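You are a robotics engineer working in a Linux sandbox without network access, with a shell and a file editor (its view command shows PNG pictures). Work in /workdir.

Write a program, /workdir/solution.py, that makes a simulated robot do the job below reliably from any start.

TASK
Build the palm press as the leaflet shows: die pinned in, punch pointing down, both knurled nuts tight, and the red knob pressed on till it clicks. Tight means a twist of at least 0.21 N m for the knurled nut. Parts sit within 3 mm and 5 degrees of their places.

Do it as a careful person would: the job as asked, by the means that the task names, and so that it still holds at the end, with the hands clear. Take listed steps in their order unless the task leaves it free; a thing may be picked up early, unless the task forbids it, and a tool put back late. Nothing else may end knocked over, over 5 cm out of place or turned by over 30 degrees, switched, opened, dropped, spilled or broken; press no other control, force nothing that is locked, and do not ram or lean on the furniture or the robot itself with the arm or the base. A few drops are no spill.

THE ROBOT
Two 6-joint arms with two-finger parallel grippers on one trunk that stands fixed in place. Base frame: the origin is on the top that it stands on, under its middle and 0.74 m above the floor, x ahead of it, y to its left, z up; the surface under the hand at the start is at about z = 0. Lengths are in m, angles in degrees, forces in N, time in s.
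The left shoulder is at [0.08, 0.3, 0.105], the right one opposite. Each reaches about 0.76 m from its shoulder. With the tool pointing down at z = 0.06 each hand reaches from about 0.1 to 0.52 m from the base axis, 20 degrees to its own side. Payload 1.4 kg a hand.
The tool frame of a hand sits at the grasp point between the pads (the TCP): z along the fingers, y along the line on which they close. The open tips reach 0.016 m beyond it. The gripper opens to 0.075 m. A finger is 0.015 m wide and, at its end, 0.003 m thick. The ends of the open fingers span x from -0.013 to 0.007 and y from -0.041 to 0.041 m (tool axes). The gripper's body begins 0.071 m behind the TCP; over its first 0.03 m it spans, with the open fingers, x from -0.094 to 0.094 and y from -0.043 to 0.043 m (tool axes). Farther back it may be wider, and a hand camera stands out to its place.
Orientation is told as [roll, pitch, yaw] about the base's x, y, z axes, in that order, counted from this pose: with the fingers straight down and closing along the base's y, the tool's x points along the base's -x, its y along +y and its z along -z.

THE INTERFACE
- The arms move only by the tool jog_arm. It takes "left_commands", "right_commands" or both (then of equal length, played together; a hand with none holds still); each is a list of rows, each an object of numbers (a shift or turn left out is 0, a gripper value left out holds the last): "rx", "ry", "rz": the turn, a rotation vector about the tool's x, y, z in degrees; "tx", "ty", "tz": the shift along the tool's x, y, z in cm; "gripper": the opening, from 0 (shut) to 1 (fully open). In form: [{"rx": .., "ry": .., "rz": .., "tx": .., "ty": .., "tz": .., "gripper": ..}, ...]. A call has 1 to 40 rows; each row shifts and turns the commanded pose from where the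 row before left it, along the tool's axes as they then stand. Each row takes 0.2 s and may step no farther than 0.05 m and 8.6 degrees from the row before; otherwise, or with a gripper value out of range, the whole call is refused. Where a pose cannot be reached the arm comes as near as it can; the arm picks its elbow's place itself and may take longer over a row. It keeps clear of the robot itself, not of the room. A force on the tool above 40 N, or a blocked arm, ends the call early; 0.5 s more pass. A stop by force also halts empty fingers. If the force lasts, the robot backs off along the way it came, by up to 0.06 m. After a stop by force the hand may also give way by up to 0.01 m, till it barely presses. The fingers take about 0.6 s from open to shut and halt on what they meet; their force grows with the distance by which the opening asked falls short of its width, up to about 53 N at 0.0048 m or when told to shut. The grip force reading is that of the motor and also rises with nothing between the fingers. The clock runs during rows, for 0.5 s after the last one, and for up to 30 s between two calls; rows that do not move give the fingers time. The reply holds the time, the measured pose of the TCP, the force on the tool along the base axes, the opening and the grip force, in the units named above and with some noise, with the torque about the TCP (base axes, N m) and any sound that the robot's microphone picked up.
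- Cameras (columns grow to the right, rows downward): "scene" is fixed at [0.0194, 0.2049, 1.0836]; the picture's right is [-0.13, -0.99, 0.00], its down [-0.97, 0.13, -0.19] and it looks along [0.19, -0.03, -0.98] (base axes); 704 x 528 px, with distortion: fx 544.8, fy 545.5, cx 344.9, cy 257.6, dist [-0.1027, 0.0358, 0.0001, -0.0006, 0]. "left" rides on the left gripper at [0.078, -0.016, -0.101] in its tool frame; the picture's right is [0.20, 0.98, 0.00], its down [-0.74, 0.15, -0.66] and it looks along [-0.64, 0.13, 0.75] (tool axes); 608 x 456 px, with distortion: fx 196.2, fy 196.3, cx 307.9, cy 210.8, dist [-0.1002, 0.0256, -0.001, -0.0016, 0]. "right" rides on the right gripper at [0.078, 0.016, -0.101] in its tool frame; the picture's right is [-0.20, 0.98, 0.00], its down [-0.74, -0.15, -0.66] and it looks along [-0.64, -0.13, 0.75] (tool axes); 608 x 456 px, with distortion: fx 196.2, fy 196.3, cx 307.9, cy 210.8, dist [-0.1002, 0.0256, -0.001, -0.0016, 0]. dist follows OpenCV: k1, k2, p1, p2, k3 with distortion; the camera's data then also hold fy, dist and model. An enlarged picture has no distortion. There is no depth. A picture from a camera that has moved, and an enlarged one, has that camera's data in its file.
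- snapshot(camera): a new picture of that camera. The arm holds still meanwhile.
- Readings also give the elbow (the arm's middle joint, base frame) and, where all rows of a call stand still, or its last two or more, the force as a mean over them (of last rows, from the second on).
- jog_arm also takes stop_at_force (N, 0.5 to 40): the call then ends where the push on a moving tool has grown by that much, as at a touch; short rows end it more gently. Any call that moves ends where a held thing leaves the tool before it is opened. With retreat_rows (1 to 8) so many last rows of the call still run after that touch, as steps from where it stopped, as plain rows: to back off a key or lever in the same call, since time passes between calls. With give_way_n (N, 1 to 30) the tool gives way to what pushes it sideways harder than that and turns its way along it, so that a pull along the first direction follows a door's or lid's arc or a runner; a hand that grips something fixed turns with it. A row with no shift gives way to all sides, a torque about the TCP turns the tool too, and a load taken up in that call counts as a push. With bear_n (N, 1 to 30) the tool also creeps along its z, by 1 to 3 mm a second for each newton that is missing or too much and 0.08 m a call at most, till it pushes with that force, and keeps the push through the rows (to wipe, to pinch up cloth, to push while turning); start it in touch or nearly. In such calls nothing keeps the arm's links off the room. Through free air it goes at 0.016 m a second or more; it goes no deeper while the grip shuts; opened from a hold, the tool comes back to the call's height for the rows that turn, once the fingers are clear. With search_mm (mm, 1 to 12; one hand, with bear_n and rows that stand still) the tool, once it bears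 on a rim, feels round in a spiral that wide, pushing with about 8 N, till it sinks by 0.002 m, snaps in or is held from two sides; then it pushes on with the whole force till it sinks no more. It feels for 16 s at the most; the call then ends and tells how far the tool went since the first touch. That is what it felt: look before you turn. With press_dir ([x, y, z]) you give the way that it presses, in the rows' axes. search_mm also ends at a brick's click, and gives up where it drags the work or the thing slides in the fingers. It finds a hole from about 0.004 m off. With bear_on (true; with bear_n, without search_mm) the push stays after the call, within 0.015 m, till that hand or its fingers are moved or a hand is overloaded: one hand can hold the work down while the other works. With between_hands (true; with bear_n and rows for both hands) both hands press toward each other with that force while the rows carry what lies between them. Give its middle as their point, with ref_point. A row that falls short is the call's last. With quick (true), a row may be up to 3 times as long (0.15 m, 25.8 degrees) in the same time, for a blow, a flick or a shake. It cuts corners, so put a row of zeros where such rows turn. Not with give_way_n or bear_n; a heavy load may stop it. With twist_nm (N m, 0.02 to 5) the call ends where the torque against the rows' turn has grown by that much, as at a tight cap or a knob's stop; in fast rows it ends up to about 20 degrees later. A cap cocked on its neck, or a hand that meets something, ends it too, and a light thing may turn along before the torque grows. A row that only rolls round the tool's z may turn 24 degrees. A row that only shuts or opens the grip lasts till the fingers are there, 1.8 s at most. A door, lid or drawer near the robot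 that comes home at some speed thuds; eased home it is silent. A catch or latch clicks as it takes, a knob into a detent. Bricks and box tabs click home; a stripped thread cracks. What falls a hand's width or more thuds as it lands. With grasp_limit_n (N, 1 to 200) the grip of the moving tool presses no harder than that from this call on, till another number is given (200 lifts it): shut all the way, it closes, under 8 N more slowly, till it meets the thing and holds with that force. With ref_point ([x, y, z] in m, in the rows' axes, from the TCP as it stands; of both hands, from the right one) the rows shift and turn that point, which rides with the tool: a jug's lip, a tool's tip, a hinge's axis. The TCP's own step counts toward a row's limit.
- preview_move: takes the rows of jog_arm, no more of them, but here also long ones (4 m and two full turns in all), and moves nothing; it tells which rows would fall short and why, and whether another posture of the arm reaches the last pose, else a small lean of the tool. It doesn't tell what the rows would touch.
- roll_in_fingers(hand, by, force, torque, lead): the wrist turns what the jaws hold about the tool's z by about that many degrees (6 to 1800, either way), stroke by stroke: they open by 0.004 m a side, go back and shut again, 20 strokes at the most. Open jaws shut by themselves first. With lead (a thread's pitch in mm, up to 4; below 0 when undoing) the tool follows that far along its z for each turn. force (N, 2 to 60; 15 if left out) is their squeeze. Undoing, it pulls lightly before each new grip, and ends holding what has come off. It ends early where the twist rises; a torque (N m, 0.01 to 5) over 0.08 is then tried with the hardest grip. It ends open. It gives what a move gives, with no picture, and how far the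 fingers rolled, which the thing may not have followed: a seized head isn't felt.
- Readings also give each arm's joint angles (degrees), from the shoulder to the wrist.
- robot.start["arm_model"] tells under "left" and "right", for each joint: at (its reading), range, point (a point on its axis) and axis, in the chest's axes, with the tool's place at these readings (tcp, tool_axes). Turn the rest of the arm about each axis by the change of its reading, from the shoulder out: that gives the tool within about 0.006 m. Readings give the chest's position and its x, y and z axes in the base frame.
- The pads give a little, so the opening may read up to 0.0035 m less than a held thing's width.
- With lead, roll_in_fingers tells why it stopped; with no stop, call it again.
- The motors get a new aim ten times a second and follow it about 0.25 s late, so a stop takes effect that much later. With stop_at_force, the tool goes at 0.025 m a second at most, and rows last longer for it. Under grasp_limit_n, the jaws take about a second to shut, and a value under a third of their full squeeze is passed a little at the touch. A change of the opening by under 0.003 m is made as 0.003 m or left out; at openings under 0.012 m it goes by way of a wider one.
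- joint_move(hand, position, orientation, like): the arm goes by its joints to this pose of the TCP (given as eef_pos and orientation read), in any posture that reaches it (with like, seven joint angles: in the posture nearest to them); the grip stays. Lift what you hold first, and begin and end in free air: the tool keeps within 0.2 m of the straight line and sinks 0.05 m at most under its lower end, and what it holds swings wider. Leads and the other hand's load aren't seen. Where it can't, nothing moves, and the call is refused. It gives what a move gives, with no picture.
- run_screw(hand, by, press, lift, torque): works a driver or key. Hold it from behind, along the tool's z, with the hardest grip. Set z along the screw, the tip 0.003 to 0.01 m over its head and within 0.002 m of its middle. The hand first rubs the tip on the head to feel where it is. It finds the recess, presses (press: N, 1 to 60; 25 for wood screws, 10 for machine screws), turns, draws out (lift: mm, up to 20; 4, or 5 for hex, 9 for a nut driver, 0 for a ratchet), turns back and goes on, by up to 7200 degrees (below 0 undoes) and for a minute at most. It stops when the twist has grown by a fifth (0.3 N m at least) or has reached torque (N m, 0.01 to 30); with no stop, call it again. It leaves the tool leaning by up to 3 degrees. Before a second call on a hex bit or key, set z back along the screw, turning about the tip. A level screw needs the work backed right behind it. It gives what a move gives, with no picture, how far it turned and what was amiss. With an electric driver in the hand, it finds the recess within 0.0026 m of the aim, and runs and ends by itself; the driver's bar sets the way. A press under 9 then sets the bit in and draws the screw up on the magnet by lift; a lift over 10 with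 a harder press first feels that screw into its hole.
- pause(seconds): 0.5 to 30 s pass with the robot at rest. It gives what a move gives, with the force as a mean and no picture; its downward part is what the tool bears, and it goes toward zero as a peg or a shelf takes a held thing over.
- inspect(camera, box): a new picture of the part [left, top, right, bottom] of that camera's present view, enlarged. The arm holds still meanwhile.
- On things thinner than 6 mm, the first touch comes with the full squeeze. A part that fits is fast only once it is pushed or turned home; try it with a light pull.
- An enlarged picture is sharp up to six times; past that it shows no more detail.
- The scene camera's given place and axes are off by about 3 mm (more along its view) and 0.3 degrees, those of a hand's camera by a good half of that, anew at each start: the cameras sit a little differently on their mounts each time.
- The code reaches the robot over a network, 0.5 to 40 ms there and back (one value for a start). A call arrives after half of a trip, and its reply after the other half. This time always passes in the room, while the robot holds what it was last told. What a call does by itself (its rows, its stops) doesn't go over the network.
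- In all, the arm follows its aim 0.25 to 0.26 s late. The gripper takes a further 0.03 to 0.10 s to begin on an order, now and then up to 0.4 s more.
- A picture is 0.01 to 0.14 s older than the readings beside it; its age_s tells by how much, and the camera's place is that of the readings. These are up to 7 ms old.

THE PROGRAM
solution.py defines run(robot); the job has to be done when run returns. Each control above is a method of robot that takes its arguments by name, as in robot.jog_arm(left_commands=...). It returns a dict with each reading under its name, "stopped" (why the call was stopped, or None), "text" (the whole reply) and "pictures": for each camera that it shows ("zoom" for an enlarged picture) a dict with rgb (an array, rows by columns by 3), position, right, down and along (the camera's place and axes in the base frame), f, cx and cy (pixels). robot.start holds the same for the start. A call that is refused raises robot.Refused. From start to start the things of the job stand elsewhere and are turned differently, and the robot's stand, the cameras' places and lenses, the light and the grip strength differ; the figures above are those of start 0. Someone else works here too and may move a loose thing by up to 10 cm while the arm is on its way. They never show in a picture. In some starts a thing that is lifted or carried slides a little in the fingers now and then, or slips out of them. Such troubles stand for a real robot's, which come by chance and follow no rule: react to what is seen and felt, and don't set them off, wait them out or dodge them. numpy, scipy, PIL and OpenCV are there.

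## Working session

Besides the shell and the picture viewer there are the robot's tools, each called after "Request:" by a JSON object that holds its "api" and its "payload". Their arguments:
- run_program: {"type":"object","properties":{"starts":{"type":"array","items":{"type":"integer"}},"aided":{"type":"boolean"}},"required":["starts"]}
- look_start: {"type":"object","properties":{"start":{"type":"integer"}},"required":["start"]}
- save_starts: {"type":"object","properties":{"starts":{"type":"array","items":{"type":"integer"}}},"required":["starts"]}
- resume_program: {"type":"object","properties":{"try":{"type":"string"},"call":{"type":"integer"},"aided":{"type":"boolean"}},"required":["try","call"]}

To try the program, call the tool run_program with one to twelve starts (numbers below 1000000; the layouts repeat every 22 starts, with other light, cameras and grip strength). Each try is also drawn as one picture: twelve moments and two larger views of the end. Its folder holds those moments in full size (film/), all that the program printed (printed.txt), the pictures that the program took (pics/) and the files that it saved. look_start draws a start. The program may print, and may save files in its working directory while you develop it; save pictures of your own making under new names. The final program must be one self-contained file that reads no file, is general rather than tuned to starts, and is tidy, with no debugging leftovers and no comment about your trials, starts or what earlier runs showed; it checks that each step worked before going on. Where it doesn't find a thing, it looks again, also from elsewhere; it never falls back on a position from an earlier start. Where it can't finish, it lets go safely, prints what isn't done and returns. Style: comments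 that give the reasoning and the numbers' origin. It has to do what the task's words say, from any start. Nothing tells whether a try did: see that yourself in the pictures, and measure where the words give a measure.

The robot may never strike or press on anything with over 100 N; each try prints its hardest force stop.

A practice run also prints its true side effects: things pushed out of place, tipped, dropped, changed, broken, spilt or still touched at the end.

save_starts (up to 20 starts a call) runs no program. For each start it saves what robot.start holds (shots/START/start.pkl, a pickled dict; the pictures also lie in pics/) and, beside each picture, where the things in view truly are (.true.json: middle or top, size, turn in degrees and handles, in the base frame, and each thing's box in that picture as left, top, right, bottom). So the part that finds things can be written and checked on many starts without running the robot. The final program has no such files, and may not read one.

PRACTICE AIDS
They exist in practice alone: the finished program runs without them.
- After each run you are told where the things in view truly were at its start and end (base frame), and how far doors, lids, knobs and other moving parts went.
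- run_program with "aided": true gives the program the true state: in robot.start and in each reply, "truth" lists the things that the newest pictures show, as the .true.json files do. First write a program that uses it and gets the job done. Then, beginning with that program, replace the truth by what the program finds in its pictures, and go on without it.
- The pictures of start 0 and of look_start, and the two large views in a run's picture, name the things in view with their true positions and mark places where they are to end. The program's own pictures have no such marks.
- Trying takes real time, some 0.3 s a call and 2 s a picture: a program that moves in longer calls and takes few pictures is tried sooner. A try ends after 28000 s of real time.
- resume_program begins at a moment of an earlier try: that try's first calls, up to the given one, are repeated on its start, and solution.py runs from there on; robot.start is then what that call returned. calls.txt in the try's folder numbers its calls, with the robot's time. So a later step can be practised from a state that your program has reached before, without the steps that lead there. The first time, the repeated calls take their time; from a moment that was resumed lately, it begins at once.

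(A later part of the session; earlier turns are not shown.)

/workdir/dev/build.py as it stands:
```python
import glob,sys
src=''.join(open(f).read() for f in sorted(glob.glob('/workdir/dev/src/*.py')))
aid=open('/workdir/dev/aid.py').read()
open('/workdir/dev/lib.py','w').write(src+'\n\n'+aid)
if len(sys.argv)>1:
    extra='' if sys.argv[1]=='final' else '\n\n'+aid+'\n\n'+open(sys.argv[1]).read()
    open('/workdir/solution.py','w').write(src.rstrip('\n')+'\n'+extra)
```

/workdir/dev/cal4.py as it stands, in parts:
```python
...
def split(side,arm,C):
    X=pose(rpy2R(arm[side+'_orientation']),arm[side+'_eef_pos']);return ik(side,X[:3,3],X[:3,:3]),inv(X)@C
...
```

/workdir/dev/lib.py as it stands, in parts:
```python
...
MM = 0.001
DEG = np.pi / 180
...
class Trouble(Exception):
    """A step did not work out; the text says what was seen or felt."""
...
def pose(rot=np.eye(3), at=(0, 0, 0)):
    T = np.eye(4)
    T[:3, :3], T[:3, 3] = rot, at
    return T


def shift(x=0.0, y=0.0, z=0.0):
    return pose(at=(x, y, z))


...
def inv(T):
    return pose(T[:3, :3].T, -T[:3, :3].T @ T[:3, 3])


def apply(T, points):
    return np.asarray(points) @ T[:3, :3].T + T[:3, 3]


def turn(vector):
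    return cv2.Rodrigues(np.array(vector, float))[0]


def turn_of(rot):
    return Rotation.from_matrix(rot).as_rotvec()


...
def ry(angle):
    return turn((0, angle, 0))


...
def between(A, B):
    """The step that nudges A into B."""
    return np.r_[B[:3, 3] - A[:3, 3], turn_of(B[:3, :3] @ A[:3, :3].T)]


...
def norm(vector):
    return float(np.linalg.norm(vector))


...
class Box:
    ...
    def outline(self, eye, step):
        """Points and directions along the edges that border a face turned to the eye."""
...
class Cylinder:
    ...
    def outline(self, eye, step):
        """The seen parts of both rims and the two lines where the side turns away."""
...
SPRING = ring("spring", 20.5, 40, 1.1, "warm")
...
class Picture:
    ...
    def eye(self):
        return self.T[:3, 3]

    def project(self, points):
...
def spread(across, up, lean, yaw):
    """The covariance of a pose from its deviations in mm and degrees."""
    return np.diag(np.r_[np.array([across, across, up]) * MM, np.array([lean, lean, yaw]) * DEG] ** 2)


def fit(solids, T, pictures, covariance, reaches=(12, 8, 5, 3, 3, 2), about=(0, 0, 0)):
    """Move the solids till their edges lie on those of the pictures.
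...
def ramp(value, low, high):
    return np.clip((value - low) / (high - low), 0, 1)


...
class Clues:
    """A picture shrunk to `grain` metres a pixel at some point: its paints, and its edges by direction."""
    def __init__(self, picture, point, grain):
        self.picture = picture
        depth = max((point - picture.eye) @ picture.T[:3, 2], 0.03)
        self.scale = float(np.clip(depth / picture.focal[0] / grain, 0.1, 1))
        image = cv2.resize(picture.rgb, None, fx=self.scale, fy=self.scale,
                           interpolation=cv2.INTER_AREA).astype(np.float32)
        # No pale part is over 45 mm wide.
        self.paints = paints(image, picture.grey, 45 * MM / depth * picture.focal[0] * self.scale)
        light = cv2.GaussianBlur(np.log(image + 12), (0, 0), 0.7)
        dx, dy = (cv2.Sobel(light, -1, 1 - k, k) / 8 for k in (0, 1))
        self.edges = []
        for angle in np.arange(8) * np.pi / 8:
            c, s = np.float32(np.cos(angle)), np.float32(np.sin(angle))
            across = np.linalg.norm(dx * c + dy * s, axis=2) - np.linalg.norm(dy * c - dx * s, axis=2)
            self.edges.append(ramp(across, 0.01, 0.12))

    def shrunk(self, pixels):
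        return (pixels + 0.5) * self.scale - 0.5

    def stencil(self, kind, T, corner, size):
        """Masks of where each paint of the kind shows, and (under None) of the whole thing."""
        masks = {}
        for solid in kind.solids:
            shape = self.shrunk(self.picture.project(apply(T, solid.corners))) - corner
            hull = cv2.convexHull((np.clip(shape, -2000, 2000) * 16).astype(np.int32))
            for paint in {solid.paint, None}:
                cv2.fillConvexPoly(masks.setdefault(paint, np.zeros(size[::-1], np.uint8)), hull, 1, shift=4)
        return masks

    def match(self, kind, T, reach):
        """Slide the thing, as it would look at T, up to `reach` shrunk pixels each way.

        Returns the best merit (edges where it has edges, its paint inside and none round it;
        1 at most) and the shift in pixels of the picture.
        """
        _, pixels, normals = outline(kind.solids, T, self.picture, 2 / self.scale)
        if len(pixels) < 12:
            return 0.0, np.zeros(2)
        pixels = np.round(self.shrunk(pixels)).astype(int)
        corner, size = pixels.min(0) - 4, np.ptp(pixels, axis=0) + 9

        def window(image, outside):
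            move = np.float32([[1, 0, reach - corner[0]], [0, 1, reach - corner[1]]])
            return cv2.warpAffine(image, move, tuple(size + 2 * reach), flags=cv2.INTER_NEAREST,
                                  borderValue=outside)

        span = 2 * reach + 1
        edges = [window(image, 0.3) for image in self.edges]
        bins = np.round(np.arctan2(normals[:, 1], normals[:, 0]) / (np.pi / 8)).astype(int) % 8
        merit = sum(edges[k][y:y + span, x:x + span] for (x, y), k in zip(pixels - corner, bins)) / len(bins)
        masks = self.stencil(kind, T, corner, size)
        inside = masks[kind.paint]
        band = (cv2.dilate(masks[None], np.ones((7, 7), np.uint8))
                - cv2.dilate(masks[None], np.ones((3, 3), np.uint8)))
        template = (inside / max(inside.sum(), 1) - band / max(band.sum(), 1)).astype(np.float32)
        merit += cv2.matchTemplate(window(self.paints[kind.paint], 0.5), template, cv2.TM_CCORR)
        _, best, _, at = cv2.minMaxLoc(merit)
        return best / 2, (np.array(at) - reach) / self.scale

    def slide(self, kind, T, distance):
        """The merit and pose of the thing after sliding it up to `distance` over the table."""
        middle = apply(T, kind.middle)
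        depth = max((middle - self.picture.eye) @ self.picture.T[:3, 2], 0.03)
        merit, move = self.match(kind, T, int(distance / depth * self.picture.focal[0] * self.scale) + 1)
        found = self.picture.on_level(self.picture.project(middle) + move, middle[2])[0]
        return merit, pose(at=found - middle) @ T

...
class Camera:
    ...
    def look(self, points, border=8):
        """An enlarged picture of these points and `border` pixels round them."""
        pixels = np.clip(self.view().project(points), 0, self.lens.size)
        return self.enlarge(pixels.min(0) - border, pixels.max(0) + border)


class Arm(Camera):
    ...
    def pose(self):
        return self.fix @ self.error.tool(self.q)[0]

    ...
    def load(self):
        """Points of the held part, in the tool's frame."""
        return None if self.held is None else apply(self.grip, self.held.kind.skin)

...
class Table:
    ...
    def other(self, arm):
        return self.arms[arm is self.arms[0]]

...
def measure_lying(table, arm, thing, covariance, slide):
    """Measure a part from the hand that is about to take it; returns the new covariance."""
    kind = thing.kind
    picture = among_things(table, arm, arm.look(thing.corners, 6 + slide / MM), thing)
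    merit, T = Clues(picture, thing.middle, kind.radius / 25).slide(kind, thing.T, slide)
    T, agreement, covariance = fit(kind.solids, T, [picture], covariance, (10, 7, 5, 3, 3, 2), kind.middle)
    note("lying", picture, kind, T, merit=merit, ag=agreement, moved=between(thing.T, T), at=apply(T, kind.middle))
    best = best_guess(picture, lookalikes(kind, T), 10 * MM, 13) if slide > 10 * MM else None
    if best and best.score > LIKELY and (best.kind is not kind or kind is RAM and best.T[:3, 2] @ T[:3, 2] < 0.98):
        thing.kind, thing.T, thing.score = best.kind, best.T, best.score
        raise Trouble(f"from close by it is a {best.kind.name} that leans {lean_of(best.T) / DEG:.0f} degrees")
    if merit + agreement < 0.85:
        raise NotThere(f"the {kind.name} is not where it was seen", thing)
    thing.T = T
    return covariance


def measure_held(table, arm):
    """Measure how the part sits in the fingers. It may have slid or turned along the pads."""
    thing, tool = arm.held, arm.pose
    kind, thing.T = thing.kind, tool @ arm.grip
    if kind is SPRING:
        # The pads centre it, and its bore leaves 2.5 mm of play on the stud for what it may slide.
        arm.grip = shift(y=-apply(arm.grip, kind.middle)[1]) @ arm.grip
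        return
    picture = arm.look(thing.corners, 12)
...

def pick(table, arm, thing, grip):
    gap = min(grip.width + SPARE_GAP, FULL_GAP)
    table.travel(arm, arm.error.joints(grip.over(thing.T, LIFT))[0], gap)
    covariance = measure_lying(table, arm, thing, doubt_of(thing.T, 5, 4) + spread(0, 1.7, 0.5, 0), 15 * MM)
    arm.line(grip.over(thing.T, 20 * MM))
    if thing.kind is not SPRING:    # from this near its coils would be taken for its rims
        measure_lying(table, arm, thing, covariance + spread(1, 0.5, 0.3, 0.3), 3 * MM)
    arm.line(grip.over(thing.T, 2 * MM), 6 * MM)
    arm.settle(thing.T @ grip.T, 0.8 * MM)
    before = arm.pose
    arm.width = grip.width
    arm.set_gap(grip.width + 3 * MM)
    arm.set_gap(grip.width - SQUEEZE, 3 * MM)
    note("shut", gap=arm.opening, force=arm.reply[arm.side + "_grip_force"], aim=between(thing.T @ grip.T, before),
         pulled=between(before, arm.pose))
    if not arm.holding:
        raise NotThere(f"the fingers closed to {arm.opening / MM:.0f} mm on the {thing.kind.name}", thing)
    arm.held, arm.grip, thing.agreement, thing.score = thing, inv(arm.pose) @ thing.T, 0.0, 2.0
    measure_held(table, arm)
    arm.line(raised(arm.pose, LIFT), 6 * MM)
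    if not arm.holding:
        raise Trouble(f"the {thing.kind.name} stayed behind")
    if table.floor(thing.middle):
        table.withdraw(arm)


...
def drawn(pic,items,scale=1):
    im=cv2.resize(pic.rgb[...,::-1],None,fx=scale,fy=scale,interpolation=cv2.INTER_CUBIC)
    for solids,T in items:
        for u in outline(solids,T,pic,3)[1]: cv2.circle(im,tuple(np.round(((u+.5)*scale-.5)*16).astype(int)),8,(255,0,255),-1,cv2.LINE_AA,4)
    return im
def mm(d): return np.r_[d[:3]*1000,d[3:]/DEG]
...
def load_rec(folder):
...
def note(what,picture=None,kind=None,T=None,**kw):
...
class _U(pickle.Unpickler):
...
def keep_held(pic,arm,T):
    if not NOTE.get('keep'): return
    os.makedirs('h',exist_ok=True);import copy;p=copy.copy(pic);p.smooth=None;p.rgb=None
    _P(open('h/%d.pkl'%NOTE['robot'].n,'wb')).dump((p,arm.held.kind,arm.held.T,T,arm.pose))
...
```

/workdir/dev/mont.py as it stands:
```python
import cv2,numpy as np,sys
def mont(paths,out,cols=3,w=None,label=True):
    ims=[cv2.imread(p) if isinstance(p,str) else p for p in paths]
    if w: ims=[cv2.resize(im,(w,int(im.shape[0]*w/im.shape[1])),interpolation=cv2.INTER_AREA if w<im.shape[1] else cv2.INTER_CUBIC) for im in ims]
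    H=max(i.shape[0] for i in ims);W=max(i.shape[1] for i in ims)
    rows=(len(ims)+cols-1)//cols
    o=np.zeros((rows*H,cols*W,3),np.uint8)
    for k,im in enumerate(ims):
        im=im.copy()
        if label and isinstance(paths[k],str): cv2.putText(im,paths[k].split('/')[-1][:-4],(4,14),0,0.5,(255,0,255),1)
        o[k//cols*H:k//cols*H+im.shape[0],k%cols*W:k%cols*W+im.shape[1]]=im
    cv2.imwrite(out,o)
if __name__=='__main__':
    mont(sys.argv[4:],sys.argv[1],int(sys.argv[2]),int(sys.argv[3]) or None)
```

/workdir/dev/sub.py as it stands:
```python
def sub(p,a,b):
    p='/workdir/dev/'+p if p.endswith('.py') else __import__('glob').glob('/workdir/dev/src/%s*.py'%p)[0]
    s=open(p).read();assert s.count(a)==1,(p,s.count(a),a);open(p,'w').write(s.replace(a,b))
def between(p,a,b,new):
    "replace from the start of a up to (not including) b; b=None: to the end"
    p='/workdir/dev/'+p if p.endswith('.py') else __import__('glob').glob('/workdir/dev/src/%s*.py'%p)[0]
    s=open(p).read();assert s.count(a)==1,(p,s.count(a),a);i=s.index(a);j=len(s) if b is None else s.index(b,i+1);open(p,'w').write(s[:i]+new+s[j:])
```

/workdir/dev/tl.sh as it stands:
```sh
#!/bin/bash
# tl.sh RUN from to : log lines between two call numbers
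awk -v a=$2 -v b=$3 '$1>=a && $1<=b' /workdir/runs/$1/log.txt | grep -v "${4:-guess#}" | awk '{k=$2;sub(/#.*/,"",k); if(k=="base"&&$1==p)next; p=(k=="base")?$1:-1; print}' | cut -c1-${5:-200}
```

View /workdir/view/a.png

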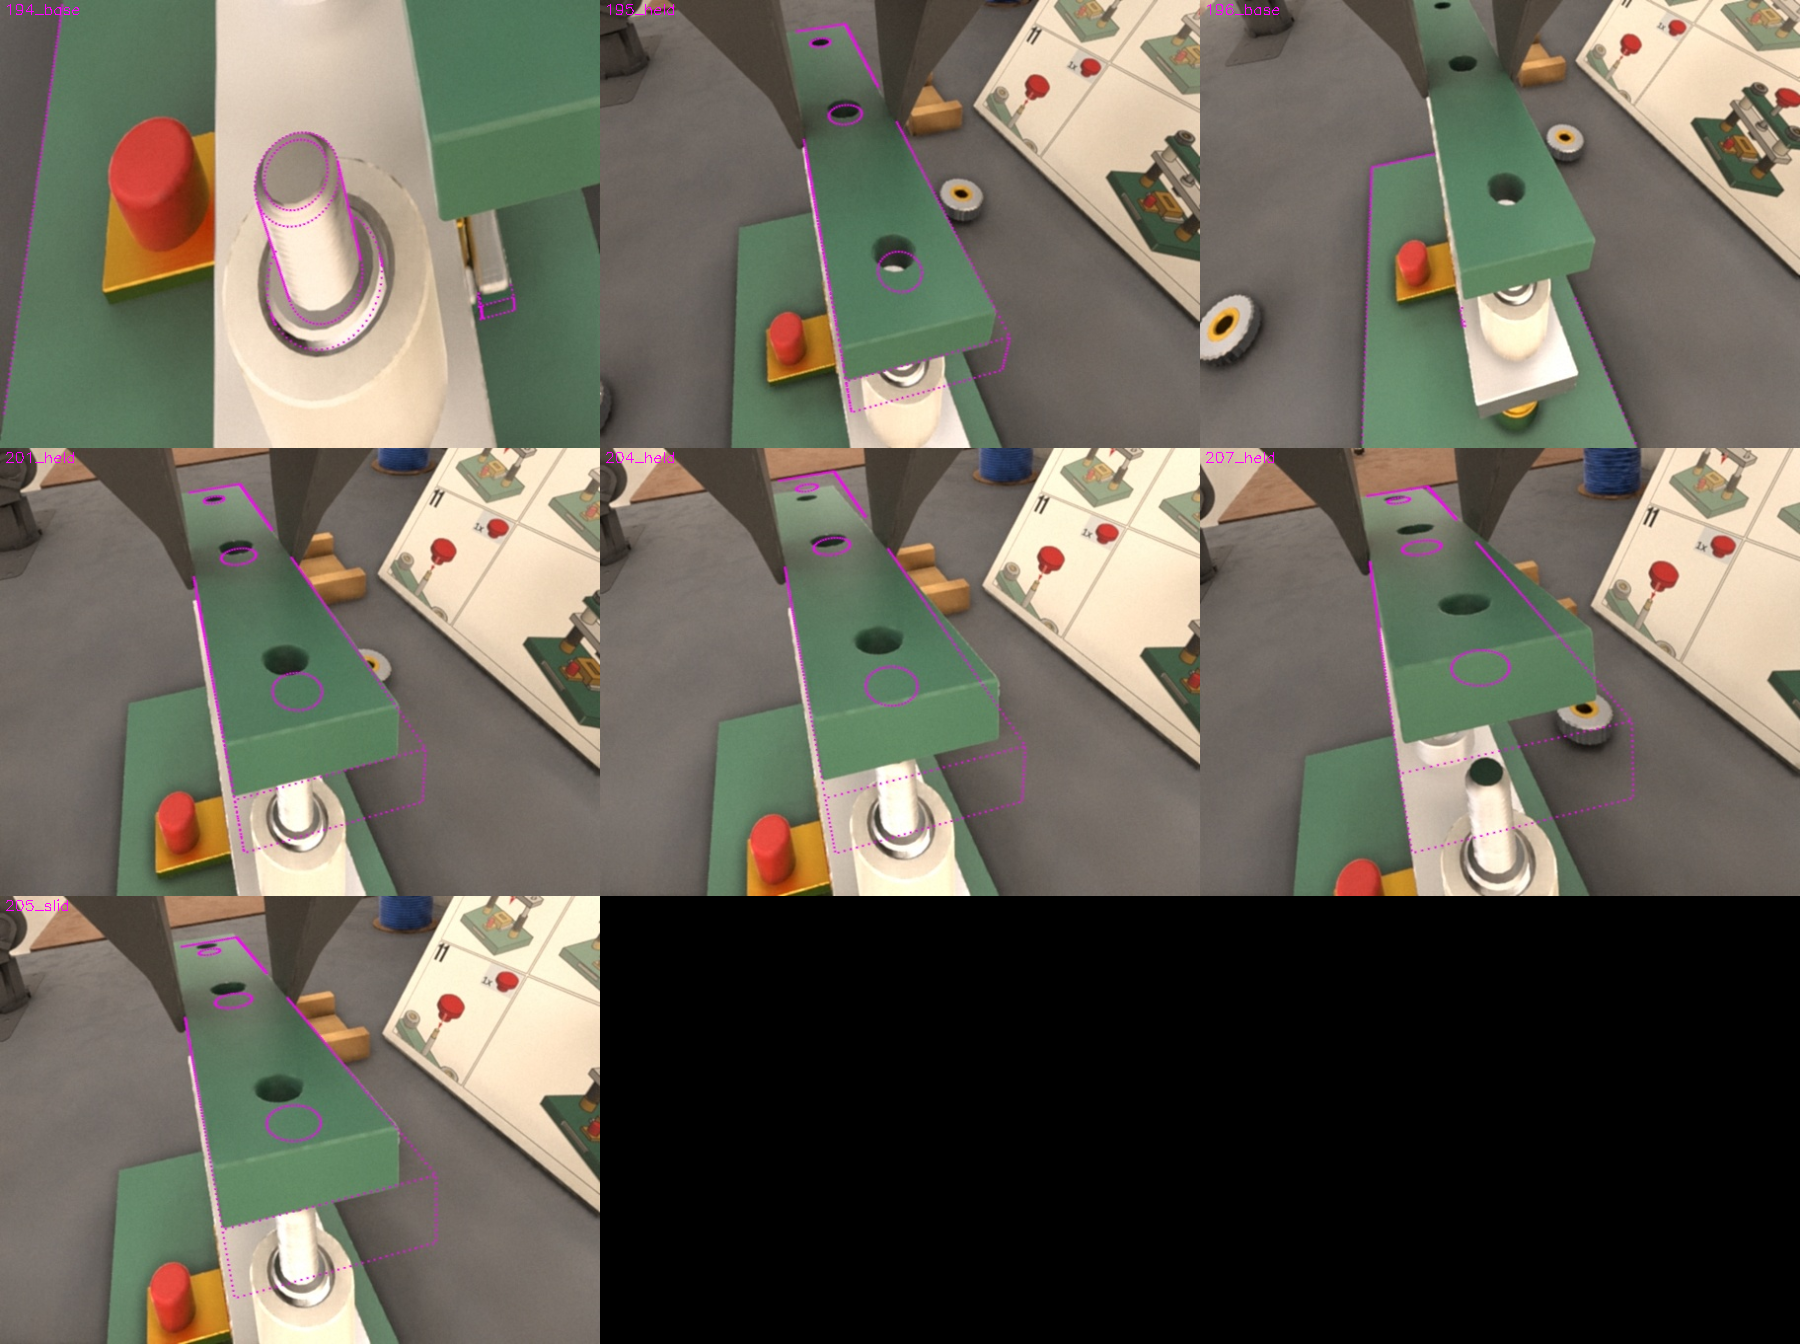

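```bash
cd /workdir/dev; ./tl.sh 033_start107 555 600 | head -40; python3 mont.py /workdir/view/a.png 3 520 /workdir/runs/033_start107/n/189* /workdir/runs/033_start107/n/19[0-2]_*.jpg /workdir/runs/033_start107/n/19[79]_*.jpg; sed -n '120,200p' aid.py
```

```text
557 shut  gap=29.6mm force=59.10 aim=[ 0.63  0.2   0.17 -0.03 -0.18  0.01] pulled=[-0.5  -0.78 -0.19 -0.1   0.19 -0.04]
558 held#191 crosshead ag=0.66 moved=[-0.37 -0.9   0.37  0.68 -0.72  0.13] grip=[ 0.92  0.55 14.06]
559 seating  merit=868.56 release=0.00
561 held#192 crosshead ag=0.66 moved=[ 0.35  0.4  -0.57  0.37 -0.3   0.09] grip=[ 0.77  0.22 14.72]
563 base#193 press base ag=0.68 moved=[-0.33  0.73 -0.83 -0.13 -0.11 -0.01]
566 lower  aim=24.0mm off=[ 0.65  0.07  1.69 -0.03 -0.4  -0.08] force=[2.8, 1.3, -1.0] push=-0.8mm
567 lower  aim=24.0mm off=[ 0.29 -0.31 -1.29 -0.15 -0.13  0.  ] force=[0.8, 0.1, -1.3] push=3.5mm
568 held#195 crosshead ag=0.63 moved=[-0.06  0.03  0.06 -0.16  0.01 -0.06] grip=[ 0.7   0.28 14.68]
569 base#196 press base ag=1.00 moved=[-0.15 -0.    0.16  0.01  0.04  0.03]
578 start  off=[-0.45 -0.53 -0.07 -0.    0.13 -0.06]
579 lower  aim=18.4mm off=[ 0.28  1.38  2.7   0.2  -0.05  0.18] force=[3.9, 1.9, 1.1] push=2.2mm
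580 lower  aim=17.1mm off=[ 0.45  1.07  3.58  0.43 -0.51  0.04] force=[4.5, 1.5, 3.0] push=6.0mm
583 felt  off=[ 1.5   2.77 20.05  3.39 -2.5   0.14] text=None
585 held#197 crosshead ag=0.66 moved=[ 0.01 -1.15  0.39 -2.56 -0.1   0.13] grip=[ 1.41  0.3  14.02]
586 base#198 press base ag=0.95 moved=[ 0.07  0.11 -0.04  0.04 -0.01 -0.02]
595 start  off=[-0.21  0.33 -0.68 -0.01  0.14  0.07]
596 lower  aim=17.8mm off=[ 0.78  0.49  3.5   0.22 -0.23  0.04] force=[3.5, 2.0, 2.1] push=3.3mm
597 lower  aim=17.3mm off=[ 0.65  0.86  3.29  0.77 -1.04  0.04] force=[1.7, 0.1, 1.4] push=7.0mm
600 felt  off=[ 2.14  2.36 20.04  4.16 -3.23  0.2 ] text=None
    p,paint,patch=_U(open(f,'rb')).load()
    if p is not None: p.smooth=cv2.GaussianBlur(p.rgb.astype(np.float32),(0,0),1.0)
    return p,paint,patch
def layout(k):
    "true things of a layout from the saved starts"
    import glob;out={}
    for f in glob.glob('/workdir/shots/%d/pics/*.true.json'%(k%22)):
        for t in json.load(open(f))['things']: out[t['name'],*np.round(t['centre'],2)]=t
    return list(out.values())
def compare(things,truth):
    left=list(things);bad=[];errs=[]
    for t in truth:
        x=from_truth(t);c=np.array(t['centre'])
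        m=min((y for y in left if y.kind is x.kind),key=lambda y:norm(y.middle-c),default=None)
        if m is None or norm(m.middle-c)>(.05 if x.kind is LEAFLET else .02): bad.append('MISS %s %s'%(t['name'],c))
        else: left.remove(m);errs.append('%s %.0f/%.2f'%(x.kind.name[:6],norm(m.middle-c)*1000,m.score))
    print(*errs,sep=', ');print(*bad,*('EXTRA %s %s %.2f'%(y.kind.name,y.middle,y.score) for y in left),sep='; ')
```

View /workdir/view/a.png

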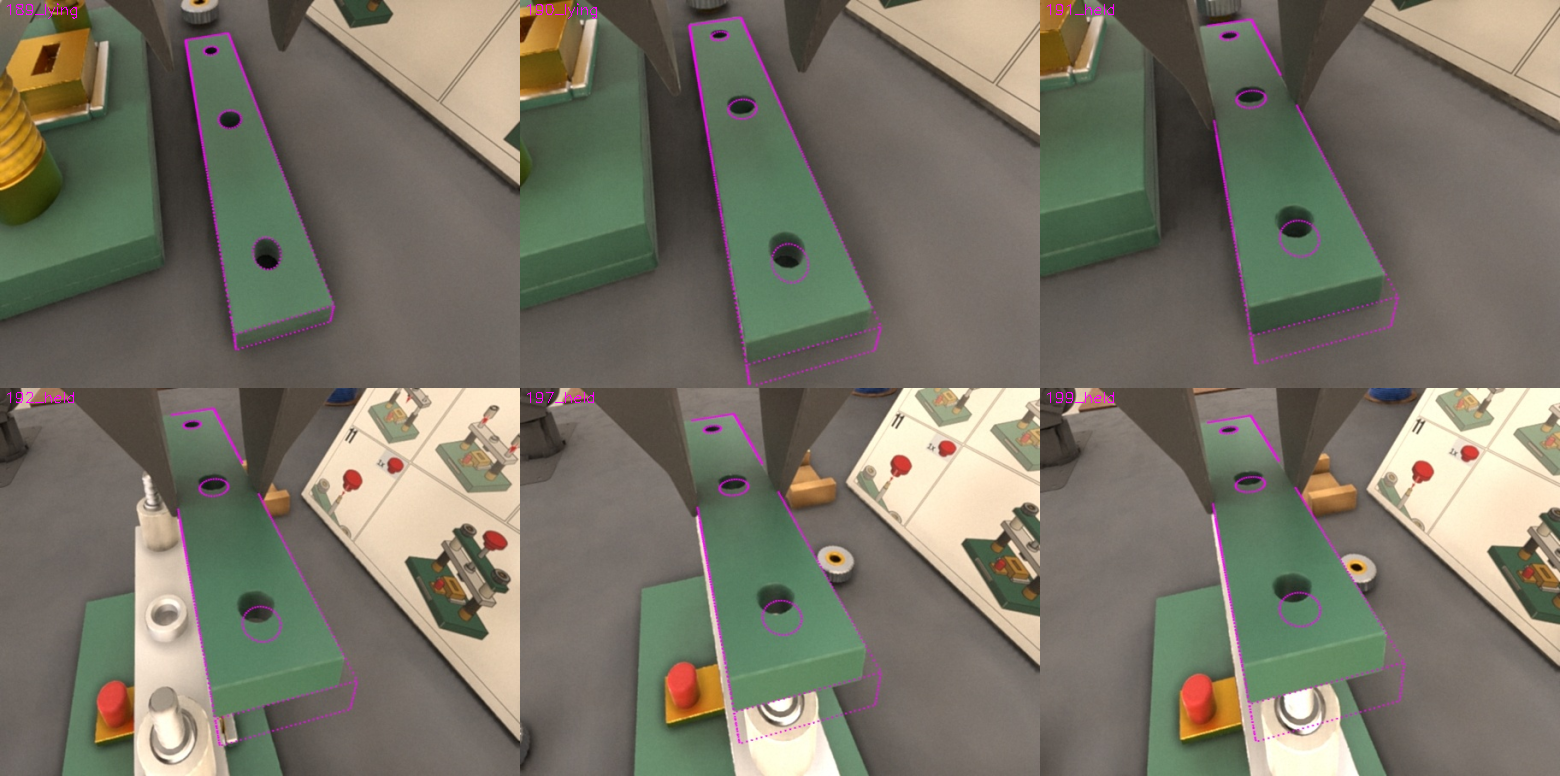

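```bash
cd /workdir/dev; cat o_nut.py | head -30; ls /workdir/runs | tr '\n' ' '; ls /workdir/runs/033_start107/h | wc -l
```

```text
from lib import *
for by in (.08,-.02,-.12):
  for side in MIRROR:
    for sy in (.058,-.058):
        row=[]
        for tilt in (0,10,15,20,25,30,40):
            H=np.arange(-180,180,5)
            ok=np.ones(len(H),bool)
            for z in (.155,.165,.175):
                q=inverse(side,[hand((.297,by+sy,z),h*DEG,tilt*DEG) for h in H]);ok&=joint_room(q)>5*DEG
            row.append('%d:%s'%(tilt,(H[ok].min(),H[ok].max(),ok.sum()*5) if ok.any() else '-'))
        print(by,side,sy,' '.join(row).replace('np.int64','').replace('(','').replace(')','').replace(', ',','))
003_start0 004_start0 005_start0 006_start0 007_start0 008_start0 009_start0 010_start0 011_start0 012_start0 013_start0 014_start0 015_start0 016_start15 016_start2 016_start6 017_start0 018_start0 019_start0 020_start0 021_start0 022_start0 023_start0 024_start0 025_start0 026_start30 026_start32 026_start35 027_start30 027_start32 027_start35 028_start45 028_start47 028_start54 028_start57 028_start58 028_start61 029_start44 029_start45 029_start46 029_start47 030_start45 030_start70 030_start71 030_start72 030_start73 030_start74 030_start75 030_start76 030_start77 030_start79 030_start80 030_start83 031_start71 032_start71 033_start100 033_start103 033_start104 033_start106 033_start107 033_start108 033_start109 033_start45 033_start71 033_start72 033_start73 033_start83 034_start71 50
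```

```bash
cd /workdir/dev; grep -l "h/" o_*.py; cat o_coil3.py | head -24; du -sh /workdir/runs; df -h /workdir | tail -1
```

```text
o_coil.py
from o_coil2 import *
P=held_pics('029_start44',SPRING)+held_pics('029_start47',SPRING)
ends={0:(414*608/900,543*608/900),5:(480*608/900,543*608/900),8:(522*608/900,511*608/900),15:(338*608/900,523*608/900),14:(273,362)}
x=np.array([20.55,3.7,1,3.0,40.]);Ts={}
for k,e in ends.items():
    n,p,_,T0,T,tool=P[k];e=np.array([607-e[0],455-e[1]]);c=mk(x)[0].core(np.array([0.]))
    a=min(range(0,360,3),key=lambda a:norm(p.project(apply(T0@spin(a*DEG),c))[0]-e)+.3*norm(apply(T0@spin(a*DEG),c)[0]-p.eye)*1000);Ts[k]=T0@spin(a*DEG);print(n,a)
T00=dict(Ts)
def score(x):
    S=mk(x);r={k:fit(S,Ts[k],[P[k][1]],spread(1.5,1.0,1.5,3),(7,5,3,3,2),SPRING.middle) for k in Ts}
    # scale: on average no nearer to the camera than when it stood on the table
    d=np.mean([norm(apply(r[k][0],SPRING.middle)-P[k][1].eye)-norm(apply(T00[k],SPRING.middle)-P[k][1].eye) for k in Ts])*1000
    return np.mean([v[1] for v in r.values()])-.004*d*d,r,d
best,r,d=score(x);print(best,d)
for it in range(4):
    for dx in list(np.diag([.3,.2,.15,.3,.6]))+[x*[1,1,0,1,1]*.008,np.array([0,0,0,.3,.6])]:
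      for sg in (1,-1):
        for _ in range(4):
          y=x+sg*dx/(1+it);s,r2,d2=score(y)
          if s>best: best,x,r,d=s,y,r2,d2;Ts={k:v[0] for k,v in r.items()}
          else: break
    print(x,best,d,flush=True)
for k in Ts: print(P[k][0],r[k][1],mm(between(T00[k]@shift(z=.02),Ts[k]@shift(z=.02))),apply(inv(P[k][5])@Ts[k],SPRING.middle)*1000,lean_of(Ts[k])/DEG)
mont([drawn(P[k][1],[(mk(x),Ts[k])])[::-1,::-1].copy() for k in Ts],'/workdir/view/a.png',3,608)
11G	/workdir/runs
/dev/vda        252G   12G   70G  15% /
```

```bash
cd /workdir/dev; grep -n -A12 "def held_pics" o_coil.py; cat > o_held.py <<'E'
from lib import *
import lib,glob
def held_pics(run):
    log={e[0]:e for e in load_rec('/workdir/runs/'+run)};out=[]
    for f in sorted(glob.glob('/workdir/runs/%s/h/*.pkl'%run),key=lambda f:int(f.split('/')[-1][:-4])):
        n=int(f.split('/')[-1][:-4]);p,kind,T0,T,tool=lib._U(open(f,'rb')).load()
        p.rgb=cv2.imread(log[n][3]['pictures']['zoom']['file'])[...,::-1].copy();p.smooth=cv2.GaussianBlur(p.rgb.astype(np.float32),(0,0),1.0)
        out.append((n,p,kind,T0,T,tool))
    return out
if __name__=='__main__':
  for run in sys.argv[1:]:
    for n,p,kind,T0,T,tool in held_pics(run):
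        if kind is SPRING: continue
        reaches=(14,10,7,5,3,3,2)
        a0=fit(kind.solids,T0,[p],spread(1.5,1,1.5,1.5),reaches,kind.middle)[1]
        grip=inv(tool)@T0;res=[]
        axes=np.kron(np.eye(2),tool[:3,:3]);cov=axes@np.diag(np.r_[np.array([3,.7,3])*MM,np.array([1,5,1])*DEG]**2)@axes.T
        pinch=apply(inv(T0),tool[:3,3]);y=-apply(grip,kind.middle)[1]*(kind.round and abs(grip[1,2])<.5)
        for al in (0,3.5,-3.5):
            S,a,_=fit(kind.solids,tool@shift(al*MM,y)@grip,[p],cov,reaches,pinch);res.append((a,al,S))
        a,al,S=max(res,key=lambda r:r[0])
        d=mm(between(T,S))
        if a>a0+.06 or a<.45: print(run,n,kind.name,'a0 %.2f'%a0,'->',['%.2f'%r[0] for r in res],'y %.1f'%(y*1e3),np.round(d,1),flush=True)
E
python3 - <<'E'
import re
s=open('/workdir/dev/aid.py').read()
print('_U' in s)
E
time python3 o_held.py 033_start100 033_start103 033_start104 033_start106 033_start107 033_start108 2>&1 | tail -70
```

```text
6:def held_pics(run,kind=None):
7-    rec=load_rec('/workdir/runs/'+run);out=[]
8-    for f in sorted(glob.glob('/workdir/runs/%s/h/*.pkl'%run),key=lambda f:int(f.split('/')[-1][:-4])):
9-        p,k,T0,T,tool=aid_U(open(f,'rb')).load();n=int(f.split('/')[-1][:-4])
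10-        if kind and k is not kind: continue
11-        p.rgb=with_pixels(run,rec[n])['pictures']['zoom']['rgb'];p.smooth=cv2.GaussianBlur(p.rgb.astype(np.float32),(0,0),1.0)
12-        out.append((n,p,k,T0,T,tool))
13-    return out
14-import lib;aid_U=lib._U
15-class Coil(Cylinder):
16-    def __init__(self, diameter, height, wire, turns, hand=1):
17-        super().__init__(diameter, (0, height))
18-        self.wire, self.sweep = wire * MM / 2, turns * np.pi
True
033_start100 166 die pin a0 0.68 -> ['0.76', '0.17', '0.35'] y 0.0 [-0.2 -0.3  0.1 -0.5  0.4  0. ]
033_start104 421 spacer a0 0.57 -> ['0.71', '0.37', '0.20'] y -0.6 [ 0.1  0.1 -0.   1.  -1.5  0. ]
033_start104 534 crosshead a0 0.72 -> ['0.76', '0.54', '0.92'] y 0.0 [-0.1 -1.2 -0.3  0.2 -0.5 -0.1]
033_start106 597 spacer a0 0.56 -> ['0.68', '0.22', '0.21'] y 0.7 [-0.2  0.2  0.1  0.3  1.5 -0. ]
033_start106 714 knurled nut a0 0.11 -> ['0.67', '0.16', '0.09'] y 2.2 [-0.8  1.9  1.3  0.9 -0.8  0.1]
033_start106 719 knurled nut a0 0.12 -> ['0.69', '0.16', '0.11'] y 2.2 [ 0.1  2.9  1.1  1.2 -0.3  0.1]
033_start106 894 knurled nut a0 0.27 -> ['0.24', '0.13', '0.24'] y 0.4 [ 0.6  0.  -0.3 -3.3  5.7  0. ]
033_start106 900 knurled nut a0 0.13 -> ['0.22', '0.15', '0.26'] y 0.4 [-0.7  0.9  0.8 -3.7 -0.5  0. ]
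033_start106 1118 push rod a0 0.55 -> ['0.62', '0.49', '0.61'] y 0.6 [ 0.2 -0.6  0.8 -1.4 -0.5  0. ]
033_start107 471 spacer a0 0.54 -> ['0.62', '0.28', '0.17'] y 0.2 [ 0.3  0.2 -0.3 -0.2  0.2 -0.1]
033_start107 558 crosshead a0 0.66 -> ['0.66', '0.57', '0.90'] y -0.0 [ 0.5  4.2 -0.7 -0.8  0.6 -0.3]
033_start107 561 crosshead a0 0.66 -> ['0.65', '0.55', '0.91'] y -0.0 [ 0.3  4.7 -0.8 -0.9  0.1 -0.3]
033_start107 568 crosshead a0 0.63 -> ['0.63', '0.42', '0.88'] y -0.0 [ 0.2  4.2 -0.7 -0.9  0.1 -0.3]
033_start107 585 crosshead a0 0.66 -> ['0.66', '0.56', '0.88'] y -0.0 [ 0.2  4.9 -0.9 -1.   0.1 -0.3]
033_start107 602 crosshead a0 0.63 -> ['0.63', '0.47', '0.70'] y -0.0 [ 0.1  4.5 -0.6 -1.   0.1 -0.3]
033_start107 620 crosshead a0 0.55 -> ['0.56', '0.47', '0.62'] y -0.0 [-0.   2.2  0.2 -0.9  0.1 -0. ]
033_start107 638 crosshead a0 0.31 -> ['0.34', '0.33', '0.40'] y -0.0 [-0.2  0.2  2.2 -0.6  0.2  0.1]
033_start107 657 crosshead a0 0.37 -> ['0.35', '0.33', '0.34'] y -0.0 [ 0.1 -0.6  0.4 -0.2 -0.6  0. ]
033_start107 674 crosshead a0 0.31 -> ['0.30', '0.26', '0.29'] y -0.0 [-0.1 -0.3  0.1 -0.1  0.6 -0.1]
033_start108 179 die pin a0 0.68 -> ['0.79', '0.14', '0.26'] y -0.2 [ 0.2  0.3 -0.5 -0.8  0.6  0. ]
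033_start108 450 ram plate a0 0.54 -> ['0.76', '0.41', '0.76'] y 0.0 [-0.5 -0.7  0.1  0.2  0.9  0.1]
033_start108 543 spacer a0 0.57 -> ['0.63', '0.27', '0.20'] y -0.2 [-0.3 -0.4  0.6  0.4 -0.3  0. ]
033_start108 843 push rod a0 0.78 -> ['0.85', '0.57', '0.62'] y -0.2 [-0.5  0.6  1.  -0.8 -0.6 -0. ]
033_start108 857 push rod a0 0.49 -> ['0.60', '0.43', '0.29'] y -0.1 [-0.5  0.5  0.6 -0.4 -0.3  0. ]
real	0m29.121s
user	0m28.842s
sys	0m0.212s
```

```bash
cd /workdir/dev; python3 mont.py /workdir/view/a.png 3 500 /workdir/runs/033_start106/n/27[89]_*.jpg /workdir/runs/033_start106/n/28[0-3]_*.jpg
```

```text
(no output)
```

View /workdir/view/a.png

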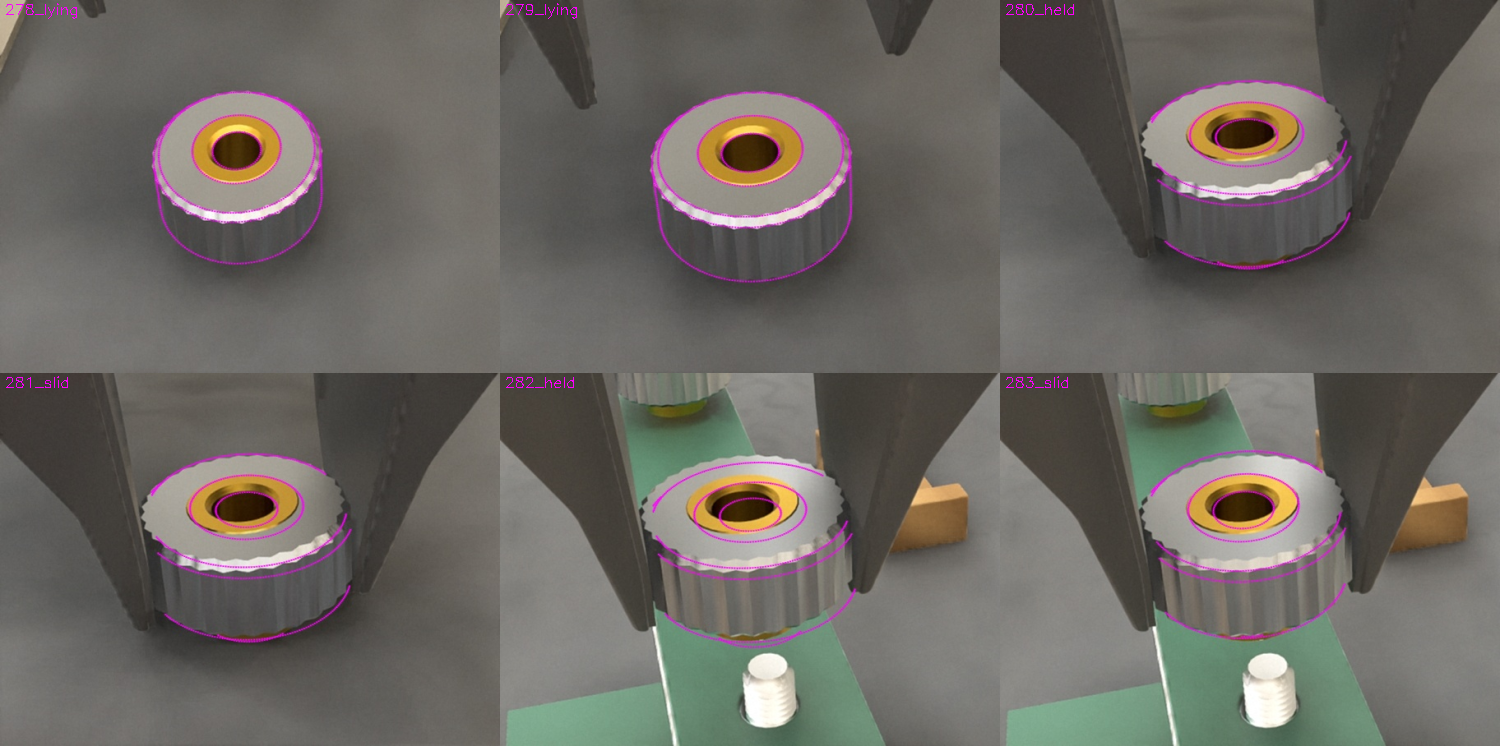

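```bash
cd /workdir/dev; cat > e8.py <<'E'
from sub import *
sub('35','''        self.edges = []
        for angle in np.arange(8) * np.pi / 8:
            c, s = np.float32(np.cos(angle)), np.float32(np.sin(angle))
            across = np.linalg.norm(dx * c + dy * s, axis=2) - np.linalg.norm(dy * c - dx * s, axis=2)
            self.edges.append(ramp(across, 0.01, 0.12))

    def shrunk(self, pixels):
        return (pixels + 0.5) * self.scale - 0.5
''','''        self.edges = np.empty((8, *image.shape[:2]), np.float32)
        for k, angle in enumerate(np.arange(8) * np.pi / 8):
            c, s = np.float32(np.cos(angle)), np.float32(np.sin(angle))
            across = np.linalg.norm(dx * c + dy * s, axis=2) - np.linalg.norm(dy * c - dx * s, axis=2)
            self.edges[k] = ramp(across, 0.01, 0.12)

    def shrunk(self, pixels):
        return np.round((pixels + 0.5) * self.scale - 0.5).astype(int)

    def edge_points(self, kind, T):
        """Points on the edges of a thing at T, and which of the eight directions each has."""
        points, _, normals = outline(kind.solids, T, self.picture, 2 / self.scale)
        return points, np.round(np.arctan2(normals[:, 1], normals[:, 0]) / (np.pi / 8)).astype(int) % 8

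    def shifted(self, kind, T, shifts):
        """The merit (1 at most) and pose for the one of these shifts that puts most edges on edges."""
        points, bins = self.edge_points(kind, T)
        pixels = self.shrunk(self.picture.project(points + shifts[:, None]))
        columns, rows = np.moveaxis(np.clip(pixels, 0, np.array(self.edges.shape[:0:-1]) - 1), 2, 0)
        merits = self.edges[bins, rows, columns].sum(1) / max(len(bins), 12)
        return merits.max(), pose(at=shifts[merits.argmax()]) @ T
''')
sub('35','''            shape = self.shrunk(self.picture.project(apply(T, solid.corners))) - corner
''','''            shape = (self.picture.project(apply(T, solid.corners)) + 0.5) * self.scale - 0.5 - corner
''')
sub('35','''        _, pixels, normals = outline(kind.solids, T, self.picture, 2 / self.scale)
        if len(pixels) < 12:
            return 0.0, np.zeros(2)
        pixels = np.round(self.shrunk(pixels)).astype(int)
''','''        points, bins = self.edge_points(kind, T)
        if len(points) < 12:
            return 0.0, np.zeros(2)
        pixels = self.shrunk(self.picture.project(points))
''')
sub('35','''        bins = np.round(np.arctan2(normals[:, 1], normals[:, 0]) / (np.pi / 8)).astype(int) % 8
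        merit = sum''','''        merit = sum''')
between('70','def measure_held(','def pick(','''def fit_held(picture, kind, T, tool):
    """The pose and agreement of a part last known at T, which may have slid or turned along the pads."""
    reaches = (14, 10, 7, 5, 3, 3, 2)
    best = fit(kind.solids, T, [picture], spread(1.5, 1.0, 1.5, 1.5), reaches, kind.middle)[:2]
    pinch, axes = apply(tool, (0, 0, 9 * MM)), np.kron(np.eye(2), tool[:3, :3])
    along_pads = axes @ np.diag(np.r_[np.array([2, 0.7, 2]) * MM, np.array([1, 3, 1]) * DEG] ** 2) @ axes.T
    slides = np.mgrid[-7:8, -0.6:0.7:0.6, -4:13].reshape(3, -1).T * MM @ tool[:3, :3].T
    tips = [pose(at=pinch) @ pose(turn(tool[:3, 1] * tip * DEG)) @ pose(at=-pinch) for tip in range(-24, 25, 3)]
    clues, to_beat = Clues(picture, pinch, 0.6 * MM), best[1] + 0.08
    for _, start in sorted((clues.shifted(kind, tip @ T, slides) for tip in tips), key=lambda pair: -pair[0])[:3]:
        slid = fit(kind.solids, start, [picture], along_pads, reaches[1:], apply(inv(start), pinch))[:2]
        if slid[1] > to_beat:
            best, to_beat = slid, slid[1] + 0.02
    return best


def measure_held(table, arm):
    """Measure how the part sits in the fingers."""
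    thing, tool = arm.held, arm.pose
    kind, thing.T = thing.kind, tool @ arm.grip
    if kind is SPRING:
        # Its coils give no clear edges; its bore leaves 2.5 mm of play on the stud for what it may slide.
        return
    picture = arm.look(thing.corners, 12)
    picture.hiders += [(other.kind.solids, other.T) for other in table.things if other.built]
    T, agreement = fit_held(picture, kind, thing.T, tool)
    note("held", picture, kind, T, ag=agreement, moved=between(thing.T, T), grip=apply(inv(tool) @ T, kind.middle))
    keep_held(picture, arm, T)
    if agreement < max(0.3, 0.45 * thing.agreement):
        raise Trouble(f"the {kind.name} does not sit in the fingers as it was taken")
    thing.T, thing.agreement, arm.grip = T, agreement, inv(tool) @ T


''')
sub('70','''    arm.held, arm.grip, thing.agreement, thing.score = thing, inv(arm.pose) @ thing.T, 0.0, 2.0
''','''    # The pads take out what the hand was off across them; what it was off along them stays.
    off = inv(arm.pose) @ thing.T @ grip.T
    arm.grip = pose(ry(turn_of(off[:3, :3])[1]), off[:3, 3] * [1, 0, 1]) @ inv(grip.T)
    arm.held, thing.agreement, thing.score = thing, 0.0, 2.0
''')
sub('70','''    T, agreement, covariance = fit(kind.solids, T, [picture], covariance, (10, 7, 5, 3, 3, 2), kind.middle)
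''','''    T, agreement, covariance = max(
        (fit(kind.solids, start, [picture], covariance, (10, 7, 5, 3, 3, 2), kind.middle) for start in (T, thing.T)),
        key=lambda result: result[1])
''')
E
python3 e8.py; python3 build.py; cat > o_held2.py <<'E'
from o_held import *
for run in sys.argv[1:]:
    t0=time.process_time();k=0
    for n,p,kind,T0,T,tool in held_pics(run):
        if kind is SPRING: continue
        grip=inv(tool)@T0;y=-apply(grip,kind.middle)[1]*(kind.round and abs(grip[1,2])<.5 and abs(apply(grip,kind.middle)[1])>.001)
        T0=tool@shift(0,y)@grip
        a0=fit(kind.solids,T0,[p],spread(1.5,1,1.5,1.5),(14,10,7,5,3,3,2),kind.middle)[1]
        S,a=fit_held(p,kind,T0,tool);k+=1
        d=np.r_[(apply(inv(tool)@S,kind.middle)-apply(inv(tool)@T0,kind.middle))*1000,tool[:3,:3].T@between(T0,S)[3:]/DEG]
        if a>a0+.01 or a<.45:
            print(run[4:],n,kind.name,'%.2f -> %.2f'%(a0,a),np.round(d,1),flush=True)
            cv2.imwrite('/workdir/view/h_%s_%d.jpg'%(run[9:],n),drawn(p,[(kind.solids,S)])[::-1,::-1])
    print('cpu each',(time.process_time()-t0)/max(k,1))
E
rm -f /workdir/view/h_*; (python3 o_held2.py 033_start100 033_start103 033_start104 033_start106 033_start107 033_start108 > /tmp/a.txt &  python3 o_held2.py 033_start109 033_start45 033_start72 033_start73 033_start83 > /tmp/b.txt; wait); cat /tmp/a.txt /tmp/b.txt
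```

```text
start100 166 die pin 0.68 -> 0.76 [ 0.   0.3  0.2 -0.3  2.1  0.2]
cpu each 0.36004555594871795
cpu each 0.3671588612051282
start104 421 spacer 0.57 -> 0.72 [ 0.1 -0.3 -0.2  0.4 -0.4 -0.2]
start104 534 crosshead 0.72 -> 0.91 [-3.1  0.5  0.8  0.3  0.1 -0. ]
cpu each 0.34154244892499996
start106 336 collar 0.54 -> 0.64 [-1.8  0.6  3.2  0.8  2.  -0.3]
start106 342 collar 0.55 -> 0.63 [-1.6  0.5  2.9  0.9  1.9 -0.4]
start106 663 crosshead 0.70 -> 0.79 [-3.2  0.4  3.2  0.8  0.  -0.4]
start106 668 crosshead 0.71 -> 0.81 [-1.1  0.3  1.3  1.9 -0.2 -1.5]
start106 675 crosshead 0.68 -> 0.85 [ 0.   0.3 -0.3  2.2  0.3 -1.9]
start106 894 knurled nut 0.27 -> 0.76 [-0.7  0.6 -1.6  0.1 -0.1 -0. ]
start106 900 knurled nut 0.13 -> 0.76 [-0.9  0.5 -1.5  0.2 -0.2 -0.1]
cpu each 0.3649159274347826
start107 471 spacer 0.54 -> 0.64 [ 1.8  0.6 -3.3  0.3 -0.3 -0.1]
start107 558 crosshead 0.66 -> 0.90 [-3.1  0.1  1.4  0.2  0.1  0.1]
start107 561 crosshead 0.66 -> 0.91 [-4.5 -0.6  3.1  0.2  0.5  0.2]
start107 568 crosshead 0.63 -> 0.88 [-4.  -0.1  2.1 -0.1  1.   0.4]
start107 585 crosshead 0.66 -> 0.87 [-3.8 -0.2  1.9 -0.   3.5  0.3]
start107 602 crosshead 0.63 -> 0.89 [-4.2 -0.2  2.4 -0.   4.1  0.4]
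start107 620 crosshead 0.55 -> 0.84 [-5.2 -0.2  3.2 -0.   5.4  0.5]
start107 638 crosshead 0.31 -> 0.82 [-6.6 -0.3  4.5 -0.1  5.2  0.6]
start107 657 crosshead 0.37 -> 0.83 [-8.5 -0.1  5.9 -0.9  6.1  0.7]
start107 662 crosshead 0.53 -> 0.78 [-8.3 -0.3  6.9 -1.3  0.3  1.3]
start107 674 crosshead 0.31 -> 0.87 [-8.7 -0.1  7.7 -0.5  8.2  0.8]
start107 1055 knob 0.64 -> 0.78 [-0.4 -0.1  1.  -0.   0.4 -0. ]
cpu each 0.40287459545999993
start108 179 die pin 0.68 -> 0.80 [-0.4 -0.1  0.9 -0.   1.6 -0.1]
start108 450 ram plate 0.54 -> 0.72 [-0.1  0.  -2.5  0.1  5.6  0. ]
cpu each 0.3576287982250001
start109 430 spacer 0.52 -> 0.65 [-0.1 -0.3  0.2 -1.5 -0.2  0.5]
start109 436 spacer 0.59 -> 0.67 [-0.2 -0.3  0.2 -1.7 -0.   0.6]
start109 842 push rod 0.58 -> 0.73 [ 2.5 -0.4 -3.6 -0.5  1.2  0.2]
cpu each 0.37395655621951224
start45 237 collar 0.60 -> 0.69 [-1.7  0.4  3.3  0.2  1.9 -0. ]
start45 243 collar 0.57 -> 0.65 [-1.6  0.3  3.   0.3  1.8 -0.1]
start45 1030 push rod 0.47 -> 0.60 [-2.2 -0.7  8.3 -0.6 18.4  0.4]
start45 1077 knob 0.75 -> 0.84 [-0.5 -0.1  1.1 -0.1  0.4 -0. ]
start45 1081 knob 0.75 -> 0.83 [-0.6 -0.2  1.3 -0.   0.4 -0. ]
cpu each 0.34593934146666666
start72 205 die pin 0.41 -> 0.63 [-2.2  0.1  3.5 -0.4 14.3  0.2]
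start72 875 push rod 0.59 -> 0.69 [-0.5 -0.1 -2.1 -0.9 -7.4  0.4]
cpu each 0.33353750823809525
start73 146 die 0.69 -> 0.84 [ 0.2  0.2  2.5 -0.2 -3.  -0. ]
start73 518 spacer 0.57 -> 0.68 [-0.1  0.2  0.2  1.3 -0.9 -0.5]
start73 969 push rod 0.56 -> 0.85 [ 2.7 -0.  -1.4 -0.1  8.8  0.1]
cpu each 0.3716646649069768
start83 202 collar 0.72 -> 0.82 [-0.2  0.3  0.1 -0.  -0.4  0.1]
start83 211 collar 0.50 -> 0.59 [-2.1  0.6  4.3  0.4  4.1 -0.4]
start83 253 collar 0.60 -> 0.69 [-0.5 -0.1  0.6  0.1 -0.  -0. ]
cpu each 0.34043734215384636
```

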